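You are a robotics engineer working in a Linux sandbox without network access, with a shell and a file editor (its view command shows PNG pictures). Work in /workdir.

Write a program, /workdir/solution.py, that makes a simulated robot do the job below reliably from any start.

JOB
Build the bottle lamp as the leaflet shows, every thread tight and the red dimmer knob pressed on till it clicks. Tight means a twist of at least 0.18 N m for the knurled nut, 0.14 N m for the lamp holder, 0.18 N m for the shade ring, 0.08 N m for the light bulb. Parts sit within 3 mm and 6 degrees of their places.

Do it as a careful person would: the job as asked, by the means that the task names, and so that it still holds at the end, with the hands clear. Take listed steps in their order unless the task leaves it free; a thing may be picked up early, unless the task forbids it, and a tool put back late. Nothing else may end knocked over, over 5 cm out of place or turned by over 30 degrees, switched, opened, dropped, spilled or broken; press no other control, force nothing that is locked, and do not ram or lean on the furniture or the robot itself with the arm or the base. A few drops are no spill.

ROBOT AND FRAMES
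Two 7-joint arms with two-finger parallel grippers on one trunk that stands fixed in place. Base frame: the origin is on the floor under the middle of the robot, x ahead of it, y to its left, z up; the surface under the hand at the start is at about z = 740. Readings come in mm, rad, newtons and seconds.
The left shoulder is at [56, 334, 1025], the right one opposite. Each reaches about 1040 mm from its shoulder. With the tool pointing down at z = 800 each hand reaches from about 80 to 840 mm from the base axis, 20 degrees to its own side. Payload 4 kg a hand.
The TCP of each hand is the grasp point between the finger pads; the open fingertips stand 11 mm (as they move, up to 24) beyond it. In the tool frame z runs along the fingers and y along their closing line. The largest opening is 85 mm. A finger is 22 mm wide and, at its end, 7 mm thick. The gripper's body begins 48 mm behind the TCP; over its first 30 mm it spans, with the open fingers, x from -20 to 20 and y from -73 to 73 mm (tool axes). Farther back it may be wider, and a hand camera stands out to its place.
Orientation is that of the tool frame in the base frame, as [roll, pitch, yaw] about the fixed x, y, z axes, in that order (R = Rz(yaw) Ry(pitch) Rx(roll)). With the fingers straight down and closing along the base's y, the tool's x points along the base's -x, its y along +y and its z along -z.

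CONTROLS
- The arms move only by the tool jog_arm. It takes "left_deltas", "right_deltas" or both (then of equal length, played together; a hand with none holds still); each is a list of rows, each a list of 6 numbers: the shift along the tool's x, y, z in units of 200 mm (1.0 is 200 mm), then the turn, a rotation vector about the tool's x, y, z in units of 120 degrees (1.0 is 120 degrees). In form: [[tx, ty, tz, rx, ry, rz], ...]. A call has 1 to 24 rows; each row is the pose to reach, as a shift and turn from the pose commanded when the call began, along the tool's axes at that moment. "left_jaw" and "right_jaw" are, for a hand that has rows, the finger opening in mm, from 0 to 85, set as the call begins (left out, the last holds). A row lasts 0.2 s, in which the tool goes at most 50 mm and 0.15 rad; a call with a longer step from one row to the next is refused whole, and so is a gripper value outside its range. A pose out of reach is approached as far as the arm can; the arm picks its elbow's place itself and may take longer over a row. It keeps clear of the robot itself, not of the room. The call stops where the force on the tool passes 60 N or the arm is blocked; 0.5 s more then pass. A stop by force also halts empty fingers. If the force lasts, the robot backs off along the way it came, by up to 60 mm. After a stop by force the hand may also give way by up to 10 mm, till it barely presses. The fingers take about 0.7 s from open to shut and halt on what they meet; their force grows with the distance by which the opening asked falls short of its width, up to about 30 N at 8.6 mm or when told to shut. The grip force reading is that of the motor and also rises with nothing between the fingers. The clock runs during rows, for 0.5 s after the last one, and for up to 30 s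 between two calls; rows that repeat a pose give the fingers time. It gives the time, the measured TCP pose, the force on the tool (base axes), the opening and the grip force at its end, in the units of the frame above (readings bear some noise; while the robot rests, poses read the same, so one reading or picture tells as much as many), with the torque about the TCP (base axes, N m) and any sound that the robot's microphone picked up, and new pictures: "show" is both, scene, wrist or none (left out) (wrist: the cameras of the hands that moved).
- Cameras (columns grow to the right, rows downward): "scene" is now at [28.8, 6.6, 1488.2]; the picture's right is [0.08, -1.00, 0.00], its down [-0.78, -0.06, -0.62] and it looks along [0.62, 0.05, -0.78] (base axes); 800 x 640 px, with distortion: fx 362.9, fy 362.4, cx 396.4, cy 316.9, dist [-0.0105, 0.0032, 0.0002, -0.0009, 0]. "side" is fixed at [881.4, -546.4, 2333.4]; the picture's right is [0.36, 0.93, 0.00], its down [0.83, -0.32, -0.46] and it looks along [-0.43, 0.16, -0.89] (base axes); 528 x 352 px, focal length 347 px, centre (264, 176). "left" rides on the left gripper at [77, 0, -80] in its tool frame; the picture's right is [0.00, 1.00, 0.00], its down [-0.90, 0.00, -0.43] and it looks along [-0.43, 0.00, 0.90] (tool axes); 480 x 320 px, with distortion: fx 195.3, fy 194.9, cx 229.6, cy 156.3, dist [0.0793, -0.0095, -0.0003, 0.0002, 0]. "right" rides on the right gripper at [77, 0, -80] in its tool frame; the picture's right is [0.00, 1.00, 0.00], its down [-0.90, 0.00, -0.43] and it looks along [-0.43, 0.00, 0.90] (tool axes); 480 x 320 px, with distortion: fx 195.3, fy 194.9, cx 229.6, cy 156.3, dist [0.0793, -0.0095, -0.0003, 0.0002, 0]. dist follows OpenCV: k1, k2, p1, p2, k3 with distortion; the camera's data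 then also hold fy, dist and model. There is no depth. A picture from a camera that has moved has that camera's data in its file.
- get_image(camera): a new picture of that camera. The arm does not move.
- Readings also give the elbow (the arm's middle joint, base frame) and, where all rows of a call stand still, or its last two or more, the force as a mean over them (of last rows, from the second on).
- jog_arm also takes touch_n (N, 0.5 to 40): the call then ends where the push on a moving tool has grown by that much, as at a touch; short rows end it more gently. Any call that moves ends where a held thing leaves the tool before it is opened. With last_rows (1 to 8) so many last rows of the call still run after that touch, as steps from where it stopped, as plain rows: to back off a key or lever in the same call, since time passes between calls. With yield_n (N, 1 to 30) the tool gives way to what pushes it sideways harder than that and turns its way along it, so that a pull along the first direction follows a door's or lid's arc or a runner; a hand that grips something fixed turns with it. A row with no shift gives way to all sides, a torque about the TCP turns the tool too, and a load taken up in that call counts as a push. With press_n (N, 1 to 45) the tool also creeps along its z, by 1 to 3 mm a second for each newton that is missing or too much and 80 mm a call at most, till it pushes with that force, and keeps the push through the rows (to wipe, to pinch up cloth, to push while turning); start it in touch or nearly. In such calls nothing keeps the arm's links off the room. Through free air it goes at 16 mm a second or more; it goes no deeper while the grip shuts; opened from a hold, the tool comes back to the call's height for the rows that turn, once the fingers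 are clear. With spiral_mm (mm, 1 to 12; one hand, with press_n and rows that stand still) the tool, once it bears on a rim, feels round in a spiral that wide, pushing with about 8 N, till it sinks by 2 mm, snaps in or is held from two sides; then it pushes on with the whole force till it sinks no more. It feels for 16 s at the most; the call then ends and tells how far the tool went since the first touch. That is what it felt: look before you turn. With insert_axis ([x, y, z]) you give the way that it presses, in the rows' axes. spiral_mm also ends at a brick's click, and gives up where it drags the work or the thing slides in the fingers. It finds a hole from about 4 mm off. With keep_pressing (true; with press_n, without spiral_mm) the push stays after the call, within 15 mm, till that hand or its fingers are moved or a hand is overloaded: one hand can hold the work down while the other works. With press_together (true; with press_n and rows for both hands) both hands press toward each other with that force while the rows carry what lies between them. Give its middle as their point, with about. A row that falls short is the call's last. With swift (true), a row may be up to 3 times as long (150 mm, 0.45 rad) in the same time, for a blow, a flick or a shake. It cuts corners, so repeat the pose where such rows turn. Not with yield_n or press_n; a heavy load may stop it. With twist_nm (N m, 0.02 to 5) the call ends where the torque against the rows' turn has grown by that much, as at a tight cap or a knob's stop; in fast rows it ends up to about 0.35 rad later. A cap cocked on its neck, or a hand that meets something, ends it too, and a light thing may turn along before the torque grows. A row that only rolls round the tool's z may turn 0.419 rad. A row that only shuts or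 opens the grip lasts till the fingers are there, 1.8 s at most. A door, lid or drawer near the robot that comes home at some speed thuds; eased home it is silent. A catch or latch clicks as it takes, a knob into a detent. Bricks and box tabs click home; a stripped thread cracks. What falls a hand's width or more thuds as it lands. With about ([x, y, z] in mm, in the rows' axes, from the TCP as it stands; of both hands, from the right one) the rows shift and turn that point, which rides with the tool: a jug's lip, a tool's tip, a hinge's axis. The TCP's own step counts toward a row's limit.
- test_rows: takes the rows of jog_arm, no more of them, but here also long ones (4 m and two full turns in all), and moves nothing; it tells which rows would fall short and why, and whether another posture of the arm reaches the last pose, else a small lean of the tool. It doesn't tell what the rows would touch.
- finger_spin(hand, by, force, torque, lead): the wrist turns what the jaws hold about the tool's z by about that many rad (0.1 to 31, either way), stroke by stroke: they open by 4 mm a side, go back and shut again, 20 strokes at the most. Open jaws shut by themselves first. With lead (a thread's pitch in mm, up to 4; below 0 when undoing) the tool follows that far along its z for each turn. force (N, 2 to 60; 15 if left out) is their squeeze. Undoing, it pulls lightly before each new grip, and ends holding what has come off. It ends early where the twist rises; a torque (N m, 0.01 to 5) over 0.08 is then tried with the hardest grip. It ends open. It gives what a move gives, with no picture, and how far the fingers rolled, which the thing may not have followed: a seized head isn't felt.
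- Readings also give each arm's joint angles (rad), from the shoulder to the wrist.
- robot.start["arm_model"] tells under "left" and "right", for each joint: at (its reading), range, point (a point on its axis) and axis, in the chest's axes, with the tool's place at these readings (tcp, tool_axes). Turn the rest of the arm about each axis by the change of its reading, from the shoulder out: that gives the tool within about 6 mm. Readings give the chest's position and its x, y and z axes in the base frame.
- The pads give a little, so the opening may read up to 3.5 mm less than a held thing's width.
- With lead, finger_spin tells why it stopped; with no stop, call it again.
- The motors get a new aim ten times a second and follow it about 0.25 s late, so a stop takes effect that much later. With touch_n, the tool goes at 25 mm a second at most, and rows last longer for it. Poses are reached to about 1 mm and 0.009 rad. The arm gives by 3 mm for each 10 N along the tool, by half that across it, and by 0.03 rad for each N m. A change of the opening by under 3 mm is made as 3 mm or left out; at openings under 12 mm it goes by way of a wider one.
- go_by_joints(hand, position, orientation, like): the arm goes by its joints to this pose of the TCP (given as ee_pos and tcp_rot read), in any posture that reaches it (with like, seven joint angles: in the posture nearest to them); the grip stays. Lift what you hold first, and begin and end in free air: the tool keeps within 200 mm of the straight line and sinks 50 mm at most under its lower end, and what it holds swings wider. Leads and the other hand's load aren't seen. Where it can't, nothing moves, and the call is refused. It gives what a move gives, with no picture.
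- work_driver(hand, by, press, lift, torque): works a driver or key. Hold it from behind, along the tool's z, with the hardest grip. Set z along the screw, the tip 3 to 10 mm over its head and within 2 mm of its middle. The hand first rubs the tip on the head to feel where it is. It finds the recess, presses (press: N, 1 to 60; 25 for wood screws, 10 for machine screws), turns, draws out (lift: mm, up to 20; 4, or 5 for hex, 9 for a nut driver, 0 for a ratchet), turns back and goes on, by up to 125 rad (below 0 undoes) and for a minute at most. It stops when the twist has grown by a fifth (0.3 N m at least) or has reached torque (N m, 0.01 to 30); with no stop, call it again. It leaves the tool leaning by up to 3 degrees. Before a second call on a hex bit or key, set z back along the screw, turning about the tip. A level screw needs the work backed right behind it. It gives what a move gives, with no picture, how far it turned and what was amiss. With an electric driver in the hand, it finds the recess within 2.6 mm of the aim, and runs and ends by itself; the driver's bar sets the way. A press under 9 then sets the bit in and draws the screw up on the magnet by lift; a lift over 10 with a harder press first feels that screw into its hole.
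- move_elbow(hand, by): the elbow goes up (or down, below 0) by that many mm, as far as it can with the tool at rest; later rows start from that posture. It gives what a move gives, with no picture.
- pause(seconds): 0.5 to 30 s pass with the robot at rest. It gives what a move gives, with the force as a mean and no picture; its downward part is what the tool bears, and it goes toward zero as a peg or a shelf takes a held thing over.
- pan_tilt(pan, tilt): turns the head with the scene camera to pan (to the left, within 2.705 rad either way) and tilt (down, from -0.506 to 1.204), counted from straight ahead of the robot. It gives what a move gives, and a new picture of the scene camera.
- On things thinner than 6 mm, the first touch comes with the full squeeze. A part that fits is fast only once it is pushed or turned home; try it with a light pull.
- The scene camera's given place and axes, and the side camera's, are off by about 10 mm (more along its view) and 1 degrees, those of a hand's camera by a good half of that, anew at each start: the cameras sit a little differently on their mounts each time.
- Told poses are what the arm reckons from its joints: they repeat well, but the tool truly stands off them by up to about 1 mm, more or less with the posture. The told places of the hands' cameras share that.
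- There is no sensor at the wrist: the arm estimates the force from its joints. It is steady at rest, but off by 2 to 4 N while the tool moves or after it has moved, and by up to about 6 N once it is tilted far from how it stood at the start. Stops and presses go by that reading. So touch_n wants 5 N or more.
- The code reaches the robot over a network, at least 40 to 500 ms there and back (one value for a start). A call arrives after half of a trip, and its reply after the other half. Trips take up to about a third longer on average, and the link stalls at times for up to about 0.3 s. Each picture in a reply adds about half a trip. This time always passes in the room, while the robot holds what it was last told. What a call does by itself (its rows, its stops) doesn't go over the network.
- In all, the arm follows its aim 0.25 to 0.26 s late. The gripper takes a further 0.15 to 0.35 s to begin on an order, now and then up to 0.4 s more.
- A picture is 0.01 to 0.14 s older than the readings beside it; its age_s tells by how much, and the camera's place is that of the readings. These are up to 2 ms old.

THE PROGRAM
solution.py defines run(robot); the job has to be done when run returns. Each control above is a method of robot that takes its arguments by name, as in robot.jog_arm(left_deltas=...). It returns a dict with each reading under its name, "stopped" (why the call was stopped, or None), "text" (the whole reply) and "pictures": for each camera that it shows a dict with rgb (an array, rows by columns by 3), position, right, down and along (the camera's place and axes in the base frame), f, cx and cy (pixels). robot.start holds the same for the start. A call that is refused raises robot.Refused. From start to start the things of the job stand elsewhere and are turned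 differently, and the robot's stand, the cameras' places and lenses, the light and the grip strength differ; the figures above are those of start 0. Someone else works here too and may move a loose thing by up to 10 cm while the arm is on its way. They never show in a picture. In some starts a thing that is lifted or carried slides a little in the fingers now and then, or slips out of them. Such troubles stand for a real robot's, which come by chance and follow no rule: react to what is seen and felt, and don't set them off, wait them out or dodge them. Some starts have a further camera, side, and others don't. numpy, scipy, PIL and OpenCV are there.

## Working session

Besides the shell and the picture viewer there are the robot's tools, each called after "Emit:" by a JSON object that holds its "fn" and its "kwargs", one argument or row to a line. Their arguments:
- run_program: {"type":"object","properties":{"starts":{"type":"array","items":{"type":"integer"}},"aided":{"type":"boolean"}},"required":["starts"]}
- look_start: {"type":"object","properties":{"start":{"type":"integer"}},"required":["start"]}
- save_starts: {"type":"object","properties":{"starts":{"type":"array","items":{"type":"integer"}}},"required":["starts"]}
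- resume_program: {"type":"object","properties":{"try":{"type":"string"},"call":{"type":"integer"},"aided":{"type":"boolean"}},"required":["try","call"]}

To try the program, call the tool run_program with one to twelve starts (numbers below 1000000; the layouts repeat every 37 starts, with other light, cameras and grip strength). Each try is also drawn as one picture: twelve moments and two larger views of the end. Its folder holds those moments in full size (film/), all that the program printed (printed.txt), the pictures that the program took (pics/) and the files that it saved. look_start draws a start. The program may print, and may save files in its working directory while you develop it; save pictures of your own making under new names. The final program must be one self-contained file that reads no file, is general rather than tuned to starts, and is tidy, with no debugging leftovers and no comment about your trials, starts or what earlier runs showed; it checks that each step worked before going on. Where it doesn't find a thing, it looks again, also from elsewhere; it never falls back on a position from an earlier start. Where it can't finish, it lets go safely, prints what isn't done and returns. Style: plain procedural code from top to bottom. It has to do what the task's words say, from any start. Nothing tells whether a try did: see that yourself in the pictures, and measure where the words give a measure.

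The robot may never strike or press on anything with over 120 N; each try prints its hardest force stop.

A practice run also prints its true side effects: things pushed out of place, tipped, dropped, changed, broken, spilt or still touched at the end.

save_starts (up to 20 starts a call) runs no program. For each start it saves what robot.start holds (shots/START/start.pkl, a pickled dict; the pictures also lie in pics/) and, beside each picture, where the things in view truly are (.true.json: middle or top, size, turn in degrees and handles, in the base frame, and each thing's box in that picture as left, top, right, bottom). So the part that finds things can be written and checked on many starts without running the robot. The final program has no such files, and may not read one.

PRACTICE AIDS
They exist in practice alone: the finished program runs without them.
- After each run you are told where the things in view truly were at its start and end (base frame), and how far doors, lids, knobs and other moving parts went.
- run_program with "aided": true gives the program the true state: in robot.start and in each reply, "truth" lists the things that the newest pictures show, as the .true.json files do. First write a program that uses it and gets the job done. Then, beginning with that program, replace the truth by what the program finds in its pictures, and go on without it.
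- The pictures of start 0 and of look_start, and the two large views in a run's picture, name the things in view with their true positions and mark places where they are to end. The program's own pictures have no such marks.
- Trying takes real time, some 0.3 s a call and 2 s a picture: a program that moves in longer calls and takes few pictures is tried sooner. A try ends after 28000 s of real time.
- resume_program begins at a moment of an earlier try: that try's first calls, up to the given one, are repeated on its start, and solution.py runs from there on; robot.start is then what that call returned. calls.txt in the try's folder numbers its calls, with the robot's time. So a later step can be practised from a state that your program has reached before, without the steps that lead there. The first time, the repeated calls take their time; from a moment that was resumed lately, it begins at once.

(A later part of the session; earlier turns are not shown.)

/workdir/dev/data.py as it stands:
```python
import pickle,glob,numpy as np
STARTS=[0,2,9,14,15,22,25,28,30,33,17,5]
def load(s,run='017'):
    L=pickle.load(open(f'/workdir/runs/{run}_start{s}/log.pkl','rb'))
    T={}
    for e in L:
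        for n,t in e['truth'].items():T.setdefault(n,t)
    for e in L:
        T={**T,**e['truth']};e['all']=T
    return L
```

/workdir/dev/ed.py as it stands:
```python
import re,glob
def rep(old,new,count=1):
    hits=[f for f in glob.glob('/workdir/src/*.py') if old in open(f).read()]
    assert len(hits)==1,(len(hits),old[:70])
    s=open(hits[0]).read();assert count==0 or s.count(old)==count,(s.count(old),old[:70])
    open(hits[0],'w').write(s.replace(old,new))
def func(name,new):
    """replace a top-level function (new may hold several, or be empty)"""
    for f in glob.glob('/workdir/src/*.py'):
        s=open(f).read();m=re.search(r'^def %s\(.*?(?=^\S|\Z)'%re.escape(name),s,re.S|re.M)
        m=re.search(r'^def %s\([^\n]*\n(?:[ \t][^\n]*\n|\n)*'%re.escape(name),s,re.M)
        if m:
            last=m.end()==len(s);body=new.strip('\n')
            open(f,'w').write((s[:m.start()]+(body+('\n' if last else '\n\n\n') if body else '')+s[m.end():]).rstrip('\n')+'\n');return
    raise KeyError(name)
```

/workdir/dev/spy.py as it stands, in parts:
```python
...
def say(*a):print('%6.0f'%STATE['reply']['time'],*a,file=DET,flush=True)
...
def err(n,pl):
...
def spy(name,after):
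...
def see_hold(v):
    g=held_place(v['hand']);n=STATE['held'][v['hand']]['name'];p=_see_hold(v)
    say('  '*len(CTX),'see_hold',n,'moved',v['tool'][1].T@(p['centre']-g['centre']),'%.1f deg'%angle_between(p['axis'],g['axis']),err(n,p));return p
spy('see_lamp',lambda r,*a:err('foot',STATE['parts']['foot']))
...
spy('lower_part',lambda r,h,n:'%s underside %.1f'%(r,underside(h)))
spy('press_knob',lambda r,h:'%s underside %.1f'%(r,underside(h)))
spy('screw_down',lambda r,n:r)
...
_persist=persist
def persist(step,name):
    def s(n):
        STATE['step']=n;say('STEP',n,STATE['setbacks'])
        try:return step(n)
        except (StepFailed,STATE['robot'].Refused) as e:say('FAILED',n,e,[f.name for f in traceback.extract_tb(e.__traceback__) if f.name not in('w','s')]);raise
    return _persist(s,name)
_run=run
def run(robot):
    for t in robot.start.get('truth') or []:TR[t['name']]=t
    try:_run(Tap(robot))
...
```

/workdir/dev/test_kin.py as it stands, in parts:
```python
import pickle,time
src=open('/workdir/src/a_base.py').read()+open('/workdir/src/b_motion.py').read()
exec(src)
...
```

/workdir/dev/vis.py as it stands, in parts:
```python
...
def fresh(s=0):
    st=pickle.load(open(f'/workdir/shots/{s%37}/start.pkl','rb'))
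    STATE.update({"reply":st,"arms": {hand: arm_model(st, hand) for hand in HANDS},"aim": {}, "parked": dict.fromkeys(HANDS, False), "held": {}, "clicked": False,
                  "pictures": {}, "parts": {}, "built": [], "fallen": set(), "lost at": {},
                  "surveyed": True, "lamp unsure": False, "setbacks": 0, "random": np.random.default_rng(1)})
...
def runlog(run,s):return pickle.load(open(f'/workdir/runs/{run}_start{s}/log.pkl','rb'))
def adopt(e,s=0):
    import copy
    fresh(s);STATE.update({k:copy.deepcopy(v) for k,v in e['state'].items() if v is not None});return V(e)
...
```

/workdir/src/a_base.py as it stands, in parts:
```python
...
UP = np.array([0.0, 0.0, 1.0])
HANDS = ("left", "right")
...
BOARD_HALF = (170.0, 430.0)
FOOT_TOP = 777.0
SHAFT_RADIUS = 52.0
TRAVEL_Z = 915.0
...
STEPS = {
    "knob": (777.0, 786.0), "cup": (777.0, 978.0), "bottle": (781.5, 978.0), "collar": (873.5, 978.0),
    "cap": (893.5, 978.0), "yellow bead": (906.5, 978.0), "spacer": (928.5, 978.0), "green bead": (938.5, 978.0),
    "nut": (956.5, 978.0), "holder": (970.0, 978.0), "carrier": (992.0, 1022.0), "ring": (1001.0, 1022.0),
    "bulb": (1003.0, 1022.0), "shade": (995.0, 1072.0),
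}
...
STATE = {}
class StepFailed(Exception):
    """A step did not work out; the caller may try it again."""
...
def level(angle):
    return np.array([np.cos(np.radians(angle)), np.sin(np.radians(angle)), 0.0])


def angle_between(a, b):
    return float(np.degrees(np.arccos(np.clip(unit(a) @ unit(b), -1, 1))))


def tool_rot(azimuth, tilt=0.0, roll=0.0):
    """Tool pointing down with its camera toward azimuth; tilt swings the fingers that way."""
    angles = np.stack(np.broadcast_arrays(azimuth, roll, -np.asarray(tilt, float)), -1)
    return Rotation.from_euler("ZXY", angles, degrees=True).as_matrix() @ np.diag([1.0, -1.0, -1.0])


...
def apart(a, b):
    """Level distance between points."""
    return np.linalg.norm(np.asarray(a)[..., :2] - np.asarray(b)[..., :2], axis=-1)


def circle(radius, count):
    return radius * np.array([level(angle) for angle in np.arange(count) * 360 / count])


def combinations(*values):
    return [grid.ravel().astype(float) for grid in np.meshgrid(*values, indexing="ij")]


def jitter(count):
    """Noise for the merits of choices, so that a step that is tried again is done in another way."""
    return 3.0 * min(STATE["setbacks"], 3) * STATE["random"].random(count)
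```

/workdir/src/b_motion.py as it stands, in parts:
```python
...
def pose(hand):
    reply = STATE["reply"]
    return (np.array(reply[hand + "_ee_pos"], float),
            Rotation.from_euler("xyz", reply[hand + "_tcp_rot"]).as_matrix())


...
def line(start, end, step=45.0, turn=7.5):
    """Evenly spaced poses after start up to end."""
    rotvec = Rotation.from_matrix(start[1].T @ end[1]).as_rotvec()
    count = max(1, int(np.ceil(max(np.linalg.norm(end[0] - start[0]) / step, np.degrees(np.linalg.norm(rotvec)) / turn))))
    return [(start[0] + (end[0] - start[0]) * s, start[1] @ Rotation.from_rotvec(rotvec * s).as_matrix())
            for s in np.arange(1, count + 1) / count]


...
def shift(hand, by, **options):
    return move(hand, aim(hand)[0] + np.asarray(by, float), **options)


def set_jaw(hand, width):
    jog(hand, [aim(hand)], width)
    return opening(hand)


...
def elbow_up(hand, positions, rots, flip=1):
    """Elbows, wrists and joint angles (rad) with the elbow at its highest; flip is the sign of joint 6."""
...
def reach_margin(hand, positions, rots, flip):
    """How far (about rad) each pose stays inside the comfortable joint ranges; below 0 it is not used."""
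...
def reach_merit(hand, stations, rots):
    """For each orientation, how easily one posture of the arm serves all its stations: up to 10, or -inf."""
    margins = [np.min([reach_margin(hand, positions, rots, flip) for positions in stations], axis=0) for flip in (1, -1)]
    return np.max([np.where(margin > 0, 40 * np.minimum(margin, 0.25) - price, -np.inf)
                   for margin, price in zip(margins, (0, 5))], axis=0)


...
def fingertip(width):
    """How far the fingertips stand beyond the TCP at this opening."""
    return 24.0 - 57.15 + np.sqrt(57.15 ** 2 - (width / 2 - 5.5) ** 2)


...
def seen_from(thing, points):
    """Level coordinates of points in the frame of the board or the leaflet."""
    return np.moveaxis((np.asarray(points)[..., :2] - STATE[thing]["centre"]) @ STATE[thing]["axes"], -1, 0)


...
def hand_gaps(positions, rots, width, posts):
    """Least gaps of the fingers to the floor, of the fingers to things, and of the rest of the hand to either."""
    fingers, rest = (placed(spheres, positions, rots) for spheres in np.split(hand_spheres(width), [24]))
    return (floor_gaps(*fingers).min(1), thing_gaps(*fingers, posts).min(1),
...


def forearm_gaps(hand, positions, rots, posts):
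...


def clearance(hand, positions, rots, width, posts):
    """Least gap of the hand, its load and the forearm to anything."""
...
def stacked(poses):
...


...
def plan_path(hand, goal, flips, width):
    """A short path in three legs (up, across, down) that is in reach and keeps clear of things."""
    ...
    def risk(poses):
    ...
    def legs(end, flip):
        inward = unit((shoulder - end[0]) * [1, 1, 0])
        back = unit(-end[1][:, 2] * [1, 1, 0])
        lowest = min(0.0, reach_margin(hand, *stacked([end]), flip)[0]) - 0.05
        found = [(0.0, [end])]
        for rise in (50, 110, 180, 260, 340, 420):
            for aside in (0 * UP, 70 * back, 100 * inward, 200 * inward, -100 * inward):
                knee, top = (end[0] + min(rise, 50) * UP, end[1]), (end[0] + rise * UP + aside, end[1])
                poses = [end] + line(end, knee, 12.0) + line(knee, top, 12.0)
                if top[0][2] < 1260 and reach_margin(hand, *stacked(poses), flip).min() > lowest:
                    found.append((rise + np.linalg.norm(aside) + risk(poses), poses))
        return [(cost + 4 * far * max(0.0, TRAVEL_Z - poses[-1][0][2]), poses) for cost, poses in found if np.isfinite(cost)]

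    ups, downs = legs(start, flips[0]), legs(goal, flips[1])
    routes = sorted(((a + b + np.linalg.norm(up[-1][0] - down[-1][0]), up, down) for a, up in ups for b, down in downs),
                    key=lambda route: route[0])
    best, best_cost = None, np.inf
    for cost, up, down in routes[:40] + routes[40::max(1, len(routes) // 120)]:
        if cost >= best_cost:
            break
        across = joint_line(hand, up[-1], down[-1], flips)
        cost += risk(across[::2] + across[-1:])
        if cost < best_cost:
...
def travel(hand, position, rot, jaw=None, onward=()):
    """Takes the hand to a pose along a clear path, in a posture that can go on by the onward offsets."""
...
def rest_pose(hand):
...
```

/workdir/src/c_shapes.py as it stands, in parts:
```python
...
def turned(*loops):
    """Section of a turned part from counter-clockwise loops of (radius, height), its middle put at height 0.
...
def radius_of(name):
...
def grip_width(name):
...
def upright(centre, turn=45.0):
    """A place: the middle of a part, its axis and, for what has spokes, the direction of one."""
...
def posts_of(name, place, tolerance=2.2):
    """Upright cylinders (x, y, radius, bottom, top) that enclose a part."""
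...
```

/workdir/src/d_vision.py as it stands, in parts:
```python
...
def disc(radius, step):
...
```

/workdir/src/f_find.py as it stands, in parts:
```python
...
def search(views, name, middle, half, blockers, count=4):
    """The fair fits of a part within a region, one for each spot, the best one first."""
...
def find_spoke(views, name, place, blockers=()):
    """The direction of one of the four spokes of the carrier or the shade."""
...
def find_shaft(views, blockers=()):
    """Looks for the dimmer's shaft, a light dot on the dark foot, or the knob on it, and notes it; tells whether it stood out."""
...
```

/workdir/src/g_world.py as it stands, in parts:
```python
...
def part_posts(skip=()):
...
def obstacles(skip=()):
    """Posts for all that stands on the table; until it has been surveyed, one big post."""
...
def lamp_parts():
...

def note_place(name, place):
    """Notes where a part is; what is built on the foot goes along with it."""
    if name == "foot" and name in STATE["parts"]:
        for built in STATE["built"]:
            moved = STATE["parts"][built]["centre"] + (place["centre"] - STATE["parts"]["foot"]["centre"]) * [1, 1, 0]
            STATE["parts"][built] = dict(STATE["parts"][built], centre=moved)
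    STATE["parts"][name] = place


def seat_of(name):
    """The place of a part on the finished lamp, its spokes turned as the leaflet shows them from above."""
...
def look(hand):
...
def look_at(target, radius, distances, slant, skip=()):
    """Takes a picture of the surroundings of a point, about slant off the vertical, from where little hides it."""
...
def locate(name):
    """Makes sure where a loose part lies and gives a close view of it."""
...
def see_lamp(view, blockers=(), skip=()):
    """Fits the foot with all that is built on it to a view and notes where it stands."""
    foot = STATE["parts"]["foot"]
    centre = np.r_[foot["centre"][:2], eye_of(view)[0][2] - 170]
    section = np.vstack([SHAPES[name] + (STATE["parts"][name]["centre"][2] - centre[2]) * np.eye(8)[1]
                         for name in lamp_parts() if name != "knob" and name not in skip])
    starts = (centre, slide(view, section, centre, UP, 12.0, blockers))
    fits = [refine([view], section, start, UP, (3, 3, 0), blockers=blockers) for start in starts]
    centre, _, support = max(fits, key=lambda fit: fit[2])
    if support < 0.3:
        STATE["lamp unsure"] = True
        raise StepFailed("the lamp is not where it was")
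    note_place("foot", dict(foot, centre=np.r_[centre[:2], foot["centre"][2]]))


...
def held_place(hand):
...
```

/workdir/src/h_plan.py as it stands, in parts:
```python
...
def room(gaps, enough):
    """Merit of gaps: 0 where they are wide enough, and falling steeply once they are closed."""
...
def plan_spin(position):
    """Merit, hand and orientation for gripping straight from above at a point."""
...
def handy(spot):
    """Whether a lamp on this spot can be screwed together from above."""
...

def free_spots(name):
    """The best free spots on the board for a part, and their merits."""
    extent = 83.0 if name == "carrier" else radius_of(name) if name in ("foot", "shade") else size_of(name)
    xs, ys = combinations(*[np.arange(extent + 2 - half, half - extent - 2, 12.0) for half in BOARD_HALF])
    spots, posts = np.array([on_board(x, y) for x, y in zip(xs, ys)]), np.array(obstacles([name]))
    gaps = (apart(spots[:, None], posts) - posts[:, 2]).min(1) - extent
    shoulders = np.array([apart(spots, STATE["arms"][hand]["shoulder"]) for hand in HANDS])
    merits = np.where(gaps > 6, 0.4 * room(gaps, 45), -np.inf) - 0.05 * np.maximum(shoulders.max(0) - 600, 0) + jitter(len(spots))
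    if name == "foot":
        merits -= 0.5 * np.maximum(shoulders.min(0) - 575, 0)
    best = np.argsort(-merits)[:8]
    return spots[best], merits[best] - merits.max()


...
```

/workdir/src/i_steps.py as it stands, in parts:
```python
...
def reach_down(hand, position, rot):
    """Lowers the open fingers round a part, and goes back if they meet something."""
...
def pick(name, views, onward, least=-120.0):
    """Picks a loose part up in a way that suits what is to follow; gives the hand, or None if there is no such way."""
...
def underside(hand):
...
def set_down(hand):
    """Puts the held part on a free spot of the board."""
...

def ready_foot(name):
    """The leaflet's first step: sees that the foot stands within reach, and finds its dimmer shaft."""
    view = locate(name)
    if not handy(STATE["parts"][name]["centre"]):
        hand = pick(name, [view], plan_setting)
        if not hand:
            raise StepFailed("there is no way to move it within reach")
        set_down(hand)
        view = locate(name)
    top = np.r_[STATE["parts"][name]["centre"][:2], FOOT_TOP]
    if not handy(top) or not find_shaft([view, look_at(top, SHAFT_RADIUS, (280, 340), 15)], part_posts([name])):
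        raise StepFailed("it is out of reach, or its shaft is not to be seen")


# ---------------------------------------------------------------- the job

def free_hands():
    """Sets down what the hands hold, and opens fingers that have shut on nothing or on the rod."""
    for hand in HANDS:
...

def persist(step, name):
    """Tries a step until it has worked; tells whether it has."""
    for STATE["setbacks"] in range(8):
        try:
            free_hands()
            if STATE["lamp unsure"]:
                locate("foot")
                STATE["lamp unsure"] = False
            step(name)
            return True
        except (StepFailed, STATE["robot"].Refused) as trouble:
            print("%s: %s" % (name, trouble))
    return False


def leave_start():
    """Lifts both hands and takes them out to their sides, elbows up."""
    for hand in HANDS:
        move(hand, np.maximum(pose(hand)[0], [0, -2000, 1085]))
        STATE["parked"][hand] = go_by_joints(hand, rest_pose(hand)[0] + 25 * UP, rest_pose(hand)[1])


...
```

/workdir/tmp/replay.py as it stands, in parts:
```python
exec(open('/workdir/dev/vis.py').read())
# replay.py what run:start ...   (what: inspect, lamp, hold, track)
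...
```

```bash
cd /workdir; export OMP_NUM_THREADS=1 OPENBLAS_NUM_THREADS=1
cat > tmp/t1.py <<'EOF'
exec(open('/workdir/dev/vis.py').read())
L=runlog('018',5)
e=L[78];v=adopt(e,5);h=e['cam'];STATE['aim'][h]=v['tool']
src=open('/workdir/src/b_motion.py').read()
src=src.replace("    routes = sorted(","    print([(round(c),p[-1][0].round().tolist()) for c,p in ups]);print([(round(c),p[-1][0].round().tolist()) for c,p in downs])\n    routes = sorted(")
exec(src)
plan_path(h,rest_pose(h),(1,1),85)
p,r=v['tool']
for dz in(0,50,110,180,260,340):print(dz,reach_margin(h,(p+dz*UP)[None],r[None],1),elbow_up(h,(p+dz*UP)[None],r[None])[2],clearance(h,(p+dz*UP)[None],r[None],85,obstacles()))
EOF
python3 tmp/t1.py
```

```text
[(167, [519.0, -92.0, 873.0])]
[(0, [370.0, 500.0, 1060.0]), (50, [370.0, 500.0, 1110.0]), (50, [370.0, 500.0, 1110.0]), (150, [282.0, 452.0, 1110.0]), (250, [195.0, 404.0, 1110.0]), (150, [458.0, 548.0, 1110.0]), (110, [370.0, 500.0, 1170.0]), (110, [370.0, 500.0, 1170.0]), (210, [282.0, 452.0, 1170.0]), (310, [195.0, 404.0, 1170.0]), (210, [458.0, 548.0, 1170.0]), (180, [370.0, 500.0, 1240.0]), (180, [370.0, 500.0, 1240.0]), (280, [282.0, 452.0, 1240.0]), (380, [195.0, 404.0, 1240.0])]
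0 [0.48] [[ 0.69  1.01  0.    0.79 -0.11  1.47 -0.67]] [31.17]
50 [0.35] [[ 0.69  0.98  0.    0.69 -0.11  1.6  -0.69]] [0.53]
110 [0.14] [[ 0.69  0.98  0.    0.51 -0.11  1.78 -0.71]] [6.87]
180 [-0.22] [[ 0.69  1.1   0.    0.   -0.13  2.16 -0.76]] [40.]
260 [-0.71] [[ 0.69  1.01  0.    0.   -0.14  2.25 -0.77]] [40.]
340 [-1.28] [[ 0.69  0.93  0.    0.   -0.15  2.33 -0.79]] [40.]
```

```bash
cd /workdir; export OMP_NUM_THREADS=1 OPENBLAS_NUM_THREADS=1
cat > tmp/e3.py <<'EOF'
import sys;sys.path.insert(0,'/workdir/dev')
from ed import *
rep('''        found = [(0.0, [end])]
        for rise in (50, 110, 180, 260, 340, 420):
            for aside in (0 * UP, 70 * back, 100 * inward, 200 * inward, -100 * inward):
                knee, top = (end[0] + min(rise, 50) * UP, end[1]), (end[0] + rise * UP + aside, end[1])
                poses = [end] + line(end, knee, 12.0) + line(knee, top, 12.0)
                if top[0][2] < 1260 and reach_margin(hand, *stacked(poses), flip).min() > lowest:
                    found.append((rise + np.linalg.norm(aside) + risk(poses), poses))
        return [(cost + 4 * far * max(0.0, TRAVEL_Z - poses[-1][0][2]), poses) for cost, poses in found if np.isfinite(cost)]
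''','''        asides = (0 * UP, 70 * back, 100 * inward, 200 * inward, -100 * inward)
        found = [(0.0, [end])]
        for first in (50 * UP, -50 * end[1][:, 2], 40 * inward, 0 * UP):
            for rise, aside in itertools.product((0, 60, 130, 210, 290, 370), asides):
                knee, top = (end[0] + first, end[1]), (end[0] + first + rise * UP + aside, end[1])
                poses = [end] + line(end, knee, 12.0) + line(knee, top, 12.0)
                if top[0][2] < 1260 and reach_margin(hand, *stacked(poses), flip).min() > lowest:
                    found.append((np.linalg.norm(first) + rise + np.linalg.norm(aside) + risk(poses), poses))
            found = [(cost, poses) for cost, poses in found if np.isfinite(cost)]
            if len(found) > 4:
                break
        return [(cost + 4 * far * max(0.0, TRAVEL_Z - poses[-1][0][2]), poses) for cost, poses in found]
''')
func('ready_foot','''
def ready_foot(name):
    """The leaflet's first step: sees that the foot stands within reach, and finds which way it is turned."""
    view = locate(name)
    if not handy(STATE["parts"][name]["centre"]) and "bottle" not in STATE["built"]:
        hand = pick(name, [view], plan_setting)
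        if not hand:
            raise StepFailed("there is no way to move it within reach")
        set_down(hand)
        view = locate(name)
    top = np.r_[STATE["parts"][name]["centre"][:2], FOOT_TOP]
    views = [view, look_at(top, SHAFT_RADIUS, (280, 340, 420), 30 if STATE["built"] else 15)]
    if not find_shaft(views, part_posts([name, "knob"])):
        raise StepFailed("its dimmer is not to be seen")
    if "carrier" in STATE["built"]:
        STATE["parts"]["carrier"]["spoke"] = find_spoke(views, "carrier", STATE["parts"]["carrier"])
    STATE["lamp unsure"] = False
''')
func('persist','''
def persist(step, name):
    """Tries a step until it has worked; tells whether it has."""
    for setbacks in range(8):
        STATE["setbacks"] = setbacks
        try:
            free_hands()
            if STATE["lamp unsure"] and step is fit_part:
                ready_foot("foot")
            step(name)
            return True
        except (StepFailed, STATE["robot"].Refused) as trouble:
            print("%s: %s" % (name, trouble))
    return False
''')
rep('def leave_start():','def leave_start(_):')
rep('''    leave_start()
    steps = [(survey''','''    steps = [(leave_start, "start"), (survey''')
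EOF
python3 tmp/e3.py
python3 - <<'EOF'
s=open('/workdir/dev/spy.py').read()
s=s.replace("spy('press_knob',lambda r,h:'%s underside %.1f'%(r,underside(h)))","spy('press_knob',lambda r:STATE['clicked'])")
s=s.replace("""'%.1f deg'%angle_between(p['axis'],g['axis']),err(n,p));return p""","""'%.1f deg'%angle_between(p['axis'],g['axis']),err(n,p),'| prior',err(n,g).replace('!!','SLID'));return p""")
s=s.replace("""def persist(step,name):
    def s(n):
        STATE['step']=n;say('STEP',n,STATE['setbacks'])
        try:return step(n)
        except (StepFailed,STATE['robot'].Refused) as e:say('FAILED',n,e,[f.name for f in traceback.extract_tb(e.__traceback__) if f.name not in('w','s')]);raise
    return _persist(s,name)
""","""def persist(step,name):
    STATE['step']=name;say('STEP',name);return _persist(step,name)
_print=print
def print(*a):
    import sys
    e=sys.exc_info()[1]
    if e is not None:say('FAILED',*a,[f.name for f in traceback.extract_tb(e.__traceback__) if f.name not in('w','s','persist')])
    _print('%.0f'%STATE['reply']['time'],*a)
""")
open('/workdir/dev/spy.py','w').write(s)
EOF
cat > tmp/t1.py <<'EOF'
exec(open('/workdir/dev/vis.py').read())
L=runlog('018',5)
e=L[78];v=adopt(e,5);h=e['cam'];STATE['aim'][h]=v['tool']
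t=time.time();r=plan_path(h,rest_pose(h),(1,1),85);print(r and (r[0][-1][0],r[2][0][0]),time.time()-t)
# feasibility map for the lamp
fresh(0);STATE['parked']={'left':True,'right':True}
for x in range(420,800,30):
    print(x,' '.join('%4.0f'%max(plan_spin(np.array([x,y,1072.]))[0],-9) for y in range(-400,401,50)))
import json
print([tuple(int(u) for u in [t for t in runlog('018',5)[0]['all'].values() if t['name']=='lamp foot'][0]['centre'])])
for s in range(37):
    for f in glob.glob(f'/workdir/shots/{s}/pics/*scene.true.json'):
        T=json.load(open(f));T=T if isinstance(T,list) else T.get('things',T)
        print(s,[tuple(round(u) for u in t.get('centre',t.get('middle'))[:2]) for t in T if t['name']=='lamp foot'],end='; ')
EOF
python3 tmp/t1.py
```

```text
None 0.31704282760620117
420    9    9    9    9    9    9    9    9    9    9    9    9    9    9    9    9    9
450    9    9    9    9    9    9    9    9    9    9    9    9    9    9    9    9    9
480    9    9    9    9    9    9    9    9    9    9    9    9    9    9    9    9    9
510    9    9    9    9    9    9    9    9    8    9    9    9    9    9    9    9    9
540    9    9    9    9    9    9    9    9    5    9    9    9    9    9    9    9    9
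570    9    9    9    9    9    9    8    5    1    5    8    9    9    9    9    9    9
600    9    9    9    9    9    7    5    0   -9    0    5    7    9    9    9    9    9
630    6    7    7    6    5    3   -9   -9   -9   -9   -9    3    5    6    7    7    6
660    2    2    2    1   -9   -9   -9   -9   -9   -9   -9   -9   -9    1    2    2    2
690   -9   -9   -9   -9   -9   -9   -9   -9   -9   -9   -9   -9   -9   -9   -9   -9   -9
720   -9   -9   -9   -9   -9   -9   -9   -9   -9   -9   -9   -9   -9   -9   -9   -9   -9
750   -9   -9   -9   -9   -9   -9   -9   -9   -9   -9   -9   -9   -9   -9   -9   -9   -9
780   -9   -9   -9   -9   -9   -9   -9   -9   -9   -9   -9   -9   -9   -9   -9   -9   -9
[(640, -55, 863)]
0 [(562, 79)]; 1 [(462, 39)]; 2 [(563, 53)]; 3 [(519, 106)]; 4 [(630, -23)]; 5 [(640, -55)]; 6 [(557, 86)]; 7 [(497, 75)]; 8 [(562, -13)]; 9 [(569, 125)]; 10 [(442, -28)]; 11 [(571, -33)]; 12 [(605, 83)]; 13 [(537, 49)]; 14 [(557, 8)]; 15 [(599, 136)]; 16 [(548, -30)]; 17 [(458, -33)]; 18 [(486, 49)]; 19 [(538, 72)]; 20 [(468, 50)]; 21 [(633, -42)]; 22 [(504, 55)]; 23 [(592, 122)]; 24 [(467, 47)]; 25 [(610, 105)]; 26 [(558, 92)]; 27 [(474, 92)]; 28 [(598, -58)]; 29 [(492, -28)]; 30 [(357, 33)]; 31 [(667, 25)]; 32 [(536, 71)]; 33 [(675, 85)]; 34 [(687, 39)]; 35 [(542, 72)]; 36 [(539, 157)]; 
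```

```bash
cd /workdir; export OMP_NUM_THREADS=1 OPENBLAS_NUM_THREADS=1
cat > tmp/t1.py <<'EOF'
exec(open('/workdir/dev/vis.py').read())
L=runlog('018',5)
e=L[78];v=adopt(e,5);h=e['cam'];STATE['aim'][h]=v['tool']
src=open('/workdir/src/b_motion.py').read()
src=src.replace("    routes = sorted(","    print([(round(c),p[-1][0].round().tolist()) for c,p in ups]);print(len(downs))\n    routes = sorted(")
exec(src)
plan_path(h,rest_pose(h),(1,1),85)
p,r=v['tool']
for dz in(0,20,50,80,110):print(dz,hand_gaps((p+dz*UP)[None],r[None],85,obstacles()),forearm_gaps(h,(p+dz*UP)[None],r[None],obstacles()))
print(STATE['arms']['left']['range'],STATE['arms']['left']['upper'],STATE['arms']['left']['fore'],STATE['arms']['left']['wrist'])
print({n:p['centre'][:2].round() for n,p in STATE['parts'].items() if n not in STATE['built']},STATE['parts']['carrier'])
EOF
python3 tmp/t1.py
```

```text
[(167, [519.0, -92.0, 873.0]), (167, [519.0, -92.0, 873.0])]
15
0 (array([112.32]), array([40.]), array([31.17])) [40.]
20 (array([132.32]), array([40.]), array([25.81])) [40.]
50 (array([162.32]), array([40.]), array([0.53])) [40.]
80 (array([192.32]), array([15.54]), array([-0.25])) [40.]
110 (array([222.32]), array([9.8]), array([6.87])) [40.]
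[[-3.05  3.05]
 [-2.2   2.2 ]
 [-3.05  3.05]
 [ 0.03  2.53]
 [-3.05  3.05]
 [-2.04  2.04]
 [-3.05  3.05]] 420.7634704578333 314.40349124775315 309.50016155087224
{'shade': array([ 708., -385.]), 'bulb': array([485., -93.]), 'foot': array([568.,  41.])} {'centre': array([567.79,  41.16, 996.4 ]), 'axis': array([0., 0., 1.]), 'spoke': array([ 0.75, -0.66,  0.  ])}
```

```bash
cd /workdir; export OMP_NUM_THREADS=1 OPENBLAS_NUM_THREADS=1
cat > tmp/e4.py <<'EOF'
import sys;sys.path.insert(0,'/workdir/dev')
from ed import *
rep("for first in (50 * UP, -50 * end[1][:, 2], 40 * inward, 0 * UP):","for first in (50 * UP, -50 * end[1][:, 2], *circle(55.0, 8)):")
rep('''def free_spots(name):''','''def plan_sliding():
    """Merit, hand, a pose that holds the bottle from the side, and a free way that slides the lamp to a handy spot."""
    foot, posts = STATE["parts"]["foot"]["centre"], np.array(obstacles(lamp_parts()))
    ways = np.pad(disc(160, 16), ((0, 0), (0, 1)))
    gaps = np.min([(apart((foot + share * ways)[:, None], posts) - posts[:, 2]).min(1) for share in (0.33, 0.67, 1)], axis=0)
    ease = np.array([min(plan_spin(np.r_[(foot + way)[:2], STEPS["shade"][1]])[0], 6.0) for way in ways])
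    overhang = np.maximum(np.abs(seen_from("board", foot + ways).T) + 60 - BOARD_HALF, 0).sum(1)
    way = ways[(3 * ease + room(gaps - radius_of("foot"), 10) - overhang - 0.05 * np.linalg.norm(ways, axis=1)).argmax()]
    azimuths, tilts, heights = combinations(np.arange(-180, 180, 15), (-80, -65, 50, 65, 80), (815, 830, 845))
    rots, posts = tool_rot(azimuths, tilts), obstacles(["bottle"])
    positions = np.r_[foot[:2], 0] + heights[:, None] * UP + (fingertip(52) - 12) * -rots[:, :, 2]
    stations = [positions - back * rots[:, :, 2] + share * way for back in (0, 30, 60) for share in (0, 1)]
    gaps = np.min([hand_gaps(station, rots, 72, obstacles()) for station in stations if station is not stations[1]], axis=(0, 1))
    return way


def free_spots(name):''')
EOF
cat > tmp/e4.py <<'EOF'
import sys;sys.path.insert(0,'/workdir/dev')
from ed import *
rep("for first in (50 * UP, -50 * end[1][:, 2], 40 * inward, 0 * UP):","for first in (50 * UP, -50 * end[1][:, 2], *circle(55.0, 8)):")
rep('''def free_spots(name):''','''def way_to_slide():
    """A short, free way along the board that takes the lamp to a handy spot."""
    foot, posts = STATE["parts"]["foot"]["centre"], np.array(obstacles(lamp_parts()))
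    ways = np.pad(disc(160, 16), ((0, 0), (0, 1)))
    gaps = np.min([(apart((foot + share * ways)[:, None], posts) - posts[:, 2]).min(1) for share in (0.33, 0.67, 1)], axis=0)
    ease = np.array([min(plan_spin(np.r_[(foot + way)[:2], STEPS["shade"][1]])[0], 6.0) for way in ways])
    overhang = np.maximum(np.abs(seen_from("board", foot + ways).T) + 60 - BOARD_HALF, 0).sum(1)
    return ways[(3 * ease + room(gaps - radius_of("foot"), 10) - overhang - 0.05 * np.linalg.norm(ways, axis=1)).argmax()]


def plan_sliding(way):
    """Merit, hand and pose for holding the lamp's bottle from the side all along a way."""
    azimuths, tilts, heights = combinations(np.arange(-180, 180, 15), (-80, -65, 50, 65, 80), (815, 830, 845))
    rots, loose = tool_rot(azimuths, tilts), obstacles(lamp_parts())
    positions = np.r_[STATE["parts"]["foot"]["centre"][:2], 0] + heights[:, None] * UP - 6 * rots[:, :, 2]
    before = [positions - back * rots[:, :, 2] for back in (0, 30, 60)]
    after = [station + share * way for station in before for share in (0.5, 1)]
    choices = []
    for hand in HANDS:
        gaps = np.min([clearance(hand, station, rots, 75, posts) for stations, posts in ((before, obstacles()), (after, loose))
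                       for station in stations], axis=0)
        merits = reach_merit(hand, before + after, rots) + np.where(gaps > 3, 2 * room(gaps, 10), -np.inf) - 0.1 * (heights - 815)
        merits += jitter(len(rots))
        choices.append((merits.max(), hand, positions[merits.argmax()], rots[merits.argmax()]))
    return max(choices, key=lambda choice: choice[0])


def free_spots(name):''')
rep('''def ready_foot(name):''','''def slide_lamp():
    """Takes the lamp by its bottle and slides it along the board to where the hands can get above it."""
    way, start = way_to_slide(), STATE["parts"]["foot"]
    merit, hand, position, rot = plan_sliding(way)
    if not np.isfinite(merit):
        raise StepFailed("no hand gets hold of the lamp")
    travel(hand, position - 60 * rot[:, 2], rot, 75, [60 * rot[:, 2], 60 * rot[:, 2] + way, way])
    see_lamp(look(hand))
    position += STATE["parts"]["foot"]["centre"] - start["centre"]
    reach_down(hand, position, rot)
    if abs(set_jaw(hand, 0) - 2 * radius_of("bottle")) < 4:
        shift(hand, way, step=6.0)
    set_jaw(hand, 75)
    note_place("foot", dict(start, centre=STATE["parts"]["foot"]["centre"] + (pose(hand)[0] - position) * [1, 1, 0]))
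    shift(hand, -60 * rot[:, 2], step=20.0)


def ready_foot(name):''')
rep('''    if not handy(STATE["parts"][name]["centre"]) and "bottle" not in STATE["built"]:
        hand = pick(name, [view], plan_setting)
        if not hand:
            raise StepFailed("there is no way to move it within reach")
        set_down(hand)
        view = locate(name)
    top = np.r_[STATE["parts"][name]["centre"][:2], FOOT_TOP]
''','''    if not handy(STATE["parts"][name]["centre"]):
        if "bottle" in STATE["built"]:
            slide_lamp()
        else:
            lift_foot(view)
        view = locate(name)
    top = np.r_[STATE["parts"][name]["centre"][:2], FOOT_TOP]
''')
rep('''def slide_lamp():''','''def lift_foot(view):
    """Carries the foot by its rod to a spot where the hands can get above it."""
    start = STATE["parts"]["foot"]
    hand = pick("foot", [view], plan_setting)
    if not hand:
        raise StepFailed("there is no way to move it within reach")
    set_down(hand)


def slide_lamp():''')
EOF
python3 tmp/e4.py; python3 tmp/t1.py | head -1 | cut -c1-300; grep -n "STATE\[\"parts\"\]" src/i_steps.py
```

```text
[(167, [519.0, -92.0, 873.0]), (222, [574.0, -92.0, 873.0]), (222, [464.0, -92.0, 873.0]), (292, [534.0, -91.0, 873.0]), (218, [464.0, -92.0, 933.0]), (288, [464.0, -92.0, 1003.0]), (524, [390.0, -25.0, 1003.0]), (368, [464.0, -92.0, 1083.0]), (365, [390.0, -25.0, 1083.0]), (877, [317.0, 43.0, 1083.
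37:    STATE["parts"].pop(name, None)
47:        hand, before = grasp["hand"], STATE["parts"][name]
52:        after = STATE["parts"][name]
79:    STATE["parts"][name] = place
112:        del STATE["parts"][name]
127:        flipped = name not in SYMMETRIC and STATE["parts"][name]["axis"][2] < -0.8
161:    top = STATE["parts"]["knob"]["centre"] + half_height("knob") * UP
167:    position[:2] += STATE["parts"]["knob"]["centre"][:2] - top[:2]
219:    height = STATE["parts"][name]["centre"][2] - half_height(name) + tips + fingertip(grip_width(name))
242:    place = STATE["parts"].get(name)
261:    start = STATE["parts"]["foot"]
270:    way, start = way_to_slide(), STATE["parts"]["foot"]
276:    position += STATE["parts"]["foot"]["centre"] - start["centre"]
281:    note_place("foot", dict(start, centre=STATE["parts"]["foot"]["centre"] + (pose(hand)[0] - position) * [1, 1, 0]))
288:    if not handy(STATE["parts"][name]["centre"]):
294:    top = np.r_[STATE["parts"][name]["centre"][:2], FOOT_TOP]
299:        STATE["parts"]["carrier"]["spoke"] = find_spoke(views, "carrier", STATE["parts"]["carrier"])
```

```bash
cd /workdir; export OMP_NUM_THREADS=1 OPENBLAS_NUM_THREADS=1
cat > tmp/e5.py <<'EOF'
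import sys;sys.path.insert(0,'/workdir/dev')
from ed import *
func('note_place','''
def note_place(name, place):
    """Notes where a part is; what is built on the foot goes along with it."""
    STATE["parts"][name] = place
    for built in STATE["built"] if name == "foot" else []:
        before = STATE["parts"][built]
        STATE["parts"][built] = dict(before, centre=np.r_[seat_of(built)["centre"][:2], before["centre"][2]])
''')
func('lift_foot','')
func('plan_sliding','''
def plan_sliding(way, width):
    """Merit, hand and pose for holding the lamp low down from the side all along a way."""
    azimuths, tilts, heights = combinations(np.arange(-180, 180, 15), (-80, -65, 50, 65, 80), (820, 835, 850))
    rots, loose = tool_rot(azimuths, tilts), obstacles(lamp_parts())
    positions = np.r_[STATE["parts"]["foot"]["centre"][:2], 0] + heights[:, None] * UP - 4 * rots[:, :, 2]
    before = [positions - back * rots[:, :, 2] for back in (0, 30, 60)]
    after = [station + share * way for station in before for share in (0.5, 1)]
    choices = []
    for hand in HANDS:
        gaps = np.min([clearance(hand, station, rots, width, posts) for stations, posts in ((before, obstacles()), (after, loose))
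                       for station in stations], axis=0)
        merits = (reach_merit(hand, before + after, rots) + np.where(gaps > 3, 2 * room(gaps, 10), -np.inf)
                  - 0.1 * (heights - 820) + jitter(len(rots)))
        choices.append((merits.max(), hand, positions[merits.argmax()], rots[merits.argmax()]))
    return max(choices, key=lambda choice: choice[0])
''')
func('slide_lamp','''
def slide_lamp():
    """Takes the lamp by its bottle, or else its rod, and slides it along the board to where the hands get above it."""
    width = 2 * radius_of("bottle") if "bottle" in STATE["built"] else grip_width("foot")
    way, before = way_to_slide(), STATE["parts"]["foot"]["centre"]
    merit, hand, position, rot = plan_sliding(way, width + 26)
    if not np.isfinite(merit):
        raise StepFailed("no hand gets hold of the lamp")
    travel(hand, position - 60 * rot[:, 2], rot, width + 26, [60 * rot[:, 2], 60 * rot[:, 2] + way, way])
    see_lamp(look(hand))
    position += STATE["parts"]["foot"]["centre"] - before
    reach_down(hand, position, rot)
    if abs(set_jaw(hand, 0) - width) < 4:
        shift(hand, way, step=6.0)
    set_jaw(hand, width + 26)
    note_place("foot", upright(STATE["parts"]["foot"]["centre"] + (pose(hand)[0] - position) * [1, 1, 0]))
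    shift(hand, -60 * rot[:, 2], step=20.0)
''')
func('ready_foot','''
def ready_foot(name):
    """The leaflet's first step: sees that the foot stands within reach, and finds which way it is turned."""
    view = locate(name)
    if not handy(STATE["parts"][name]["centre"]):
        if STATE["built"]:
            slide_lamp()
        elif pick(name, [view], plan_setting):
            free_hands()
        view = locate(name)
    top = np.r_[STATE["parts"][name]["centre"][:2], FOOT_TOP]
    if not handy(top):
        raise StepFailed("the foot stands out of reach")
    views = [view, look_at(top, SHAFT_RADIUS, (280, 340, 420), 30 if STATE["built"] else 15)]
    if not find_shaft(views, part_posts([name, "knob"])):
        raise StepFailed("the dimmer is not to be seen")
    if "carrier" in STATE["built"]:
        STATE["parts"]["carrier"]["spoke"] = find_spoke(views, "carrier", STATE["parts"]["carrier"])
    STATE["lamp unsure"] = False
''')
rep('''        STATE["lamp unsure"] = True
        raise''','''        STATE["lamp unsure"] = True
        for fit in search([view], "foot", foot["centre"], (130, 130), blockers, 2)[:1]:
            note_place("foot", fit)
        raise''')
EOF
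python3 tmp/e5.py
grep -n -B3 -A8 "lamp is not where" runs/018_start*/detail.txt | cut -c1-200
```

```text
runs/018_start0/detail.txt-319-   899    grip True w 21.1 
runs/018_start0/detail.txt-320-   905    look #72 l [ 608.   97. 1019.] [99.  0.  0.] 
runs/018_start0/detail.txt-321-   905    see_hold spacer moved [-1.7  0.   1.5] 0.2 deg err [ 0.7 -0.6 -1.6] tilt 0(1)
runs/018_start0/detail.txt:322:   905 FAILED spacer the lamp is not where it was ['fit_part', 'put_on', 'line_up', 'see_lamp']
runs/018_start0/detail.txt-323-   914       jog_arm {'touch_n': 6.0} stopped in row 9 (left hand): the force on the tool changed by as much as was asked [] [463.5, 40.7, 774.8] F [0.1, -0.1, 0.3] w 21
runs/018_start0/detail.txt-324-   919  set_down left 
runs/018_start0/detail.txt-325-   921      look #73 l [ 519.   -6. 1003.] [-120.  -10.    0.] 
runs/018_start0/detail.txt-326-   921  inspect foot score 0.77 err [ 6.  50.6  0.5] tilt 0(0) !! 
runs/018_start0/detail.txt-327-   929      look #74 l [489.  65. 921.] [20. 45.  0.] 
runs/018_start0/detail.txt-328-   936        look #75 l [ 454.   49. 1002.] [-180.  -10.    0.] 
runs/018_start0/detail.txt-329-   936    inspect foot score 0.48 err [0.3 0.5 0.5] tilt 0(0) 
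runs/018_start0/detail.txt-330-   936  hunt foot 
```

```bash
cd /workdir; export OMP_NUM_THREADS=1 OPENBLAS_NUM_THREADS=1
cat > tmp/t1.py <<'EOF'
exec(open('/workdir/dev/vis.py').read())
L=runlog('018',0)
e=L[72];v=adopt(e,0);pose=lambda h:v['tool']
try:see_lamp(v,posts_of('spacer',held_place(v['hand'])))
except StepFailed as x:print(x)
print(STATE['parts']['foot']['centre'],e['all']['lamp foot']['centre'],e['all']['lamp foot']['yaw'],L[70]['all']['lamp foot']['yaw'])
# sliding
L=runlog('018',9)
for k in (17,27,88,104):
  for to in((640,20),(680,100),(620,-60)):
    e=L[k];v=adopt(e,9);STATE['parked']={'left':True,'right':True}
    note_place('foot',upright([*to,863.5]));t=time.time()
    w=way_to_slide();r=plan_sliding(w,78 if 'bottle' in STATE['built'] else 36);print(STATE['built'][-1],to,w,'%.1f'%r[0],r[1],r[2],Rotation.from_matrix(r[3]@np.diag([1.,-1,-1])).as_euler('ZXY',degrees=True).round(),'%.1fs'%(time.time()-t))
EOF
python3 tmp/t1.py
cat > tmp/t2.py <<'EOF'
exec(open('/workdir/dev/vis.py').read())
# support of see_lamp at the right and at wrong places
rng=np.random.default_rng(0)
for s in(5,9):
  L=runlog('018',s)
  for k,e in enumerate(L):
    n=e['step'];ctx=e['ctx']
    if ctx[-1:] in(['line_up'],['screw_down']) and n in STEPS:
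        out=[]
        for d in(0,18,25,35,60):
            v=adopt(e,s);pose=lambda h:v['tool'];_r=refine;got=[];_s=search;search=lambda *a:[]
            def refine(*a,**k):got.append(_r(*a,**k));return got[-1]
            c=np.array(e['all']['lamp foot']['centre'],float)
            note_place('foot',upright(c+d*level(rng.random()*360)))
            try:see_lamp(v,posts_of(n,held_place(v['hand'])) if STATE['held'] else ())
            except StepFailed:pass
            refine=_r;search=_s;b=max(got,key=lambda g:g[2]);out.append('%.2f(%2.0f)'%(b[2],apart(b[0],c)))
        print(s,k,'%-12s'%n,ctx[-1][:4],*out)
EOF
python3 tmp/t2.py
```

```text
[582.63  88.76 863.5 ] [574.0, 48.0, 863.0] 117.0 119.0
knob (640, 20) [ -32 -112    0] 10.0 left [640.94  23.5  821.69] [-105.    0.  -65.] 0.7s
knob (680, 100) [-96 -64   0] 10.0 left [677.44  97.44 821.69] [ 45.   0. -65.] 0.7s
knob (620, -60) [-16 -32   0] 10.0 left [620.94 -56.5  821.69] [-105.    0.  -65.] 0.7s
collar (640, 20) [-48  96   0] 10.0 left [640.94  23.5  821.69] [-105.    0.  -65.] 0.7s
collar (680, 100) [-160    0    0] 10.0 left [680.   103.63 821.69] [90.  0. 65.] 0.7s
collar (620, -60) [-16 -32   0] 10.0 left [620.94 -56.5  821.69] [-105.    0.  -65.] 0.7s
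carrier (640, 20) [-48  96   0] 10.0 left [640.94  23.5  821.69] [-105.    0.  -65.] 0.6s
carrier (680, 100) [-160    0    0] 10.0 left [677.44  97.44 821.69] [-135.    0.   65.] 0.6s
carrier (620, -60) [ -96 -128    0] 10.0 left [616.37 -60.   821.69] [180.   0.  65.] 0.6s
bulb (640, 20) [-48  96   0] 10.0 left [640.94  23.5  821.69] [-105.    0.  -65.] 0.6s
bulb (680, 100) [-80  32   0] 10.0 left [676.5   99.06 821.69] [-165.    0.   65.] 0.6s
bulb (620, -60) [ -96 -128    0] 10.0 left [616.37 -60.   821.69] [180.   0.  65.] 0.6s
5 14 knob         line 0.84( 1) 0.23(11) 0.21(22) 0.23(34) 0.17(70)
5 15 knob         line 0.82( 1) 0.28(11) 0.15(14) 0.16(43) 0.21(71)
5 16 knob         line 0.86( 1) 0.33(10) 0.22(26) 0.24(42) 0.20(72)
5 20 cup          line 0.77( 0) 0.54(10) 0.37(16) 0.25(44) 0.40(72)
5 24 bottle       line 0.71( 1) 0.71( 1) 0.25(24) 0.24(24) 0.21(55)
5 29 collar       line 0.81( 1) 0.31( 5) 0.26(13) 0.24(23) 0.13(51)
5 37 cap          line 0.70( 1) 0.43( 6) 0.29(14) 0.33(36) 0.20(52)
5 42 yellow bead  line 0.66( 1) 0.29( 8) 0.23(13) 0.22(36) 0.17(50)
5 46 spacer       line 0.68( 1) 0.48( 5) 0.15(15) 0.21(36) 0.25(53)
5 47 spacer       line 0.72( 1) 0.48( 6) 0.18(15) 0.15(47) 0.18(50)
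5 51 green bead   line 0.83( 2) 0.44( 6) 0.26(15) 0.18(32) 0.25(48)
5 55 nut          line 0.70( 0) 0.30( 9) 0.24(13) 0.21(36) 0.18(53)
5 57 nut          scre 0.71( 0) 0.32( 4) 0.21(17) 0.16(39) 0.18(69)
5 61 holder       line 0.73( 2) 0.29(27) 0.28(26) 0.27(45) 0.22(69)
5 63 holder       scre 0.62( 1) 0.32( 7) 0.30(13) 0.22(23) 0.16(55)
5 69 carrier      line 0.78( 2) 0.28( 7) 0.27(11) 0.20(23) 0.22(52)
5 74 ring         line 0.79( 0) 0.25(14) 0.28(16) 0.25(38) 0.21(58)
5 76 ring         scre 0.57( 0) 0.31( 6) 0.25(21) 0.19(34) 0.13(48)
5 81 bulb         line 0.62( 1) 0.28( 9) 0.29(21) 0.24(35) 0.16(62)
5 83 bulb         scre 0.59( 0) 0.33( 6) 0.29(20) 0.23(23) 0.23(50)
5 87 shade        line 0.67( 0) 0.40( 6) 0.34(14) 0.32(23) 0.21(56)
9 12 knob         line 0.97( 1) 0.22(10) 0.23(15) 0.11(35) 0.16(55)
9 16 cup          line 0.92( 0) 0.44( 9) 0.44(20) 0.24(29) 0.00(60)
9 20 bottle       line 0.82( 2) 0.79( 2) 0.25(26) 0.24(23) 0.19(58)
9 21 bottle       line 0.75( 1) 0.74( 1) 0.31(14) 0.27(25) 0.24(58)
9 25 collar       line 0.74( 1) 0.38( 5) 0.25(13) 0.23(29) 0.29(50)
9 29 cap          line 0.75( 1) 0.32( 5) 0.28(12) 0.23(25) 0.34(51)
9 33 yellow bead  line 0.71( 1) 0.37( 8) 0.25(26) 0.27(21) 0.30(48)
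9 34 yellow bead  line 0.75( 1) 0.33(16) 0.30(16) 0.24(24) 0.19(60)
9 35 yellow bead  line 0.73( 0) 0.35( 6) 0.25(18) 0.23(40) 0.12(60)
9 38 yellow bead  line 0.80( 1) 0.41( 5) 0.30(14) 0.28(40) 0.15(60)
9 39 yellow bead  line 0.80( 0) 0.30( 7) 0.23(14) 0.19(33) 0.16(61)
9 40 yellow bead  line 0.76( 2) 0.35( 9) 0.26(26) 0.25(23) 0.22(51)
9 43 yellow bead  line 0.74( 1) 0.39( 4) 0.35(18) 0.20(23) 0.19(54)
9 49 yellow bead  line 0.73( 0) 0.33( 6) 0.27(16) 0.22(34) 0.15(49)
9 50 yellow bead  line 0.81( 1) 0.34( 4) 0.32(13) 0.29(41) 0.18(65)
9 51 yellow bead  line 0.80( 1) 0.74( 2) 0.29(14) 0.24(34) 0.22(52)
9 54 yellow bead  line 0.75( 1) 0.36( 7) 0.23(13) 0.26(37) 0.28(51)
9 60 yellow bead  line 0.95( 2) 0.40( 5) 0.22(13) 0.20(34) 0.18(52)
9 61 yellow bead  line 0.68( 1) 0.35( 4) 0.38(16) 0.19(23) 0.19(56)
9 65 spacer       line 0.72( 0) 0.50( 5) 0.19(18) 0.19(27) 0.17(52)
9 69 green bead   line 0.86( 1) 0.33( 8) 0.25(13) 0.31(36) 0.20(52)
9 73 nut          line 0.70( 1) 0.28( 9) 0.23(12) 0.21(23) 0.17(53)
9 75 nut          scre 0.76( 1) 0.33( 8) 0.34(14) 0.28(27) 0.17(51)
9 79 holder       line 0.85( 0) 0.30( 8) 0.24(18) 0.15(34) 0.08(61)
9 80 holder       line 0.75( 0) 0.60( 8) 0.26(18) 0.28(26) 0.18(60)
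9 82 holder       scre 0.64( 2) 0.41( 6) 0.29(14) 0.21(35) 0.18(54)
9 86 carrier      line 0.78( 1) 0.51( 3) 0.24(13) 0.38(29) 0.17(47)
9 90 ring         line 0.79( 1) 0.29( 6) 0.22(13) 0.22(47) 0.20(49)
9 92 ring         scre 0.62( 1) 0.29( 6) 0.32(13) 0.27(26) 0.20(51)
9 95 ring         scre 0.62( 1) 0.41( 6) 0.30(21) 0.24(34) 0.27(63)
9 100 bulb         line 0.75( 1) 0.41( 8) 0.16(22) 0.27(45) 0.19(56)
9 101 bulb         line 0.67( 0) 0.34( 7) 0.26(14) 0.24(32) 0.31(59)
9 103 bulb         scre 0.67( 1) 0.35( 8) 0.33(14) 0.28(23) 0.20(49)
9 119 shade        line 0.64( 0) 0.49( 6) 0.24(25) 0.33(22) 0.20(58)
```

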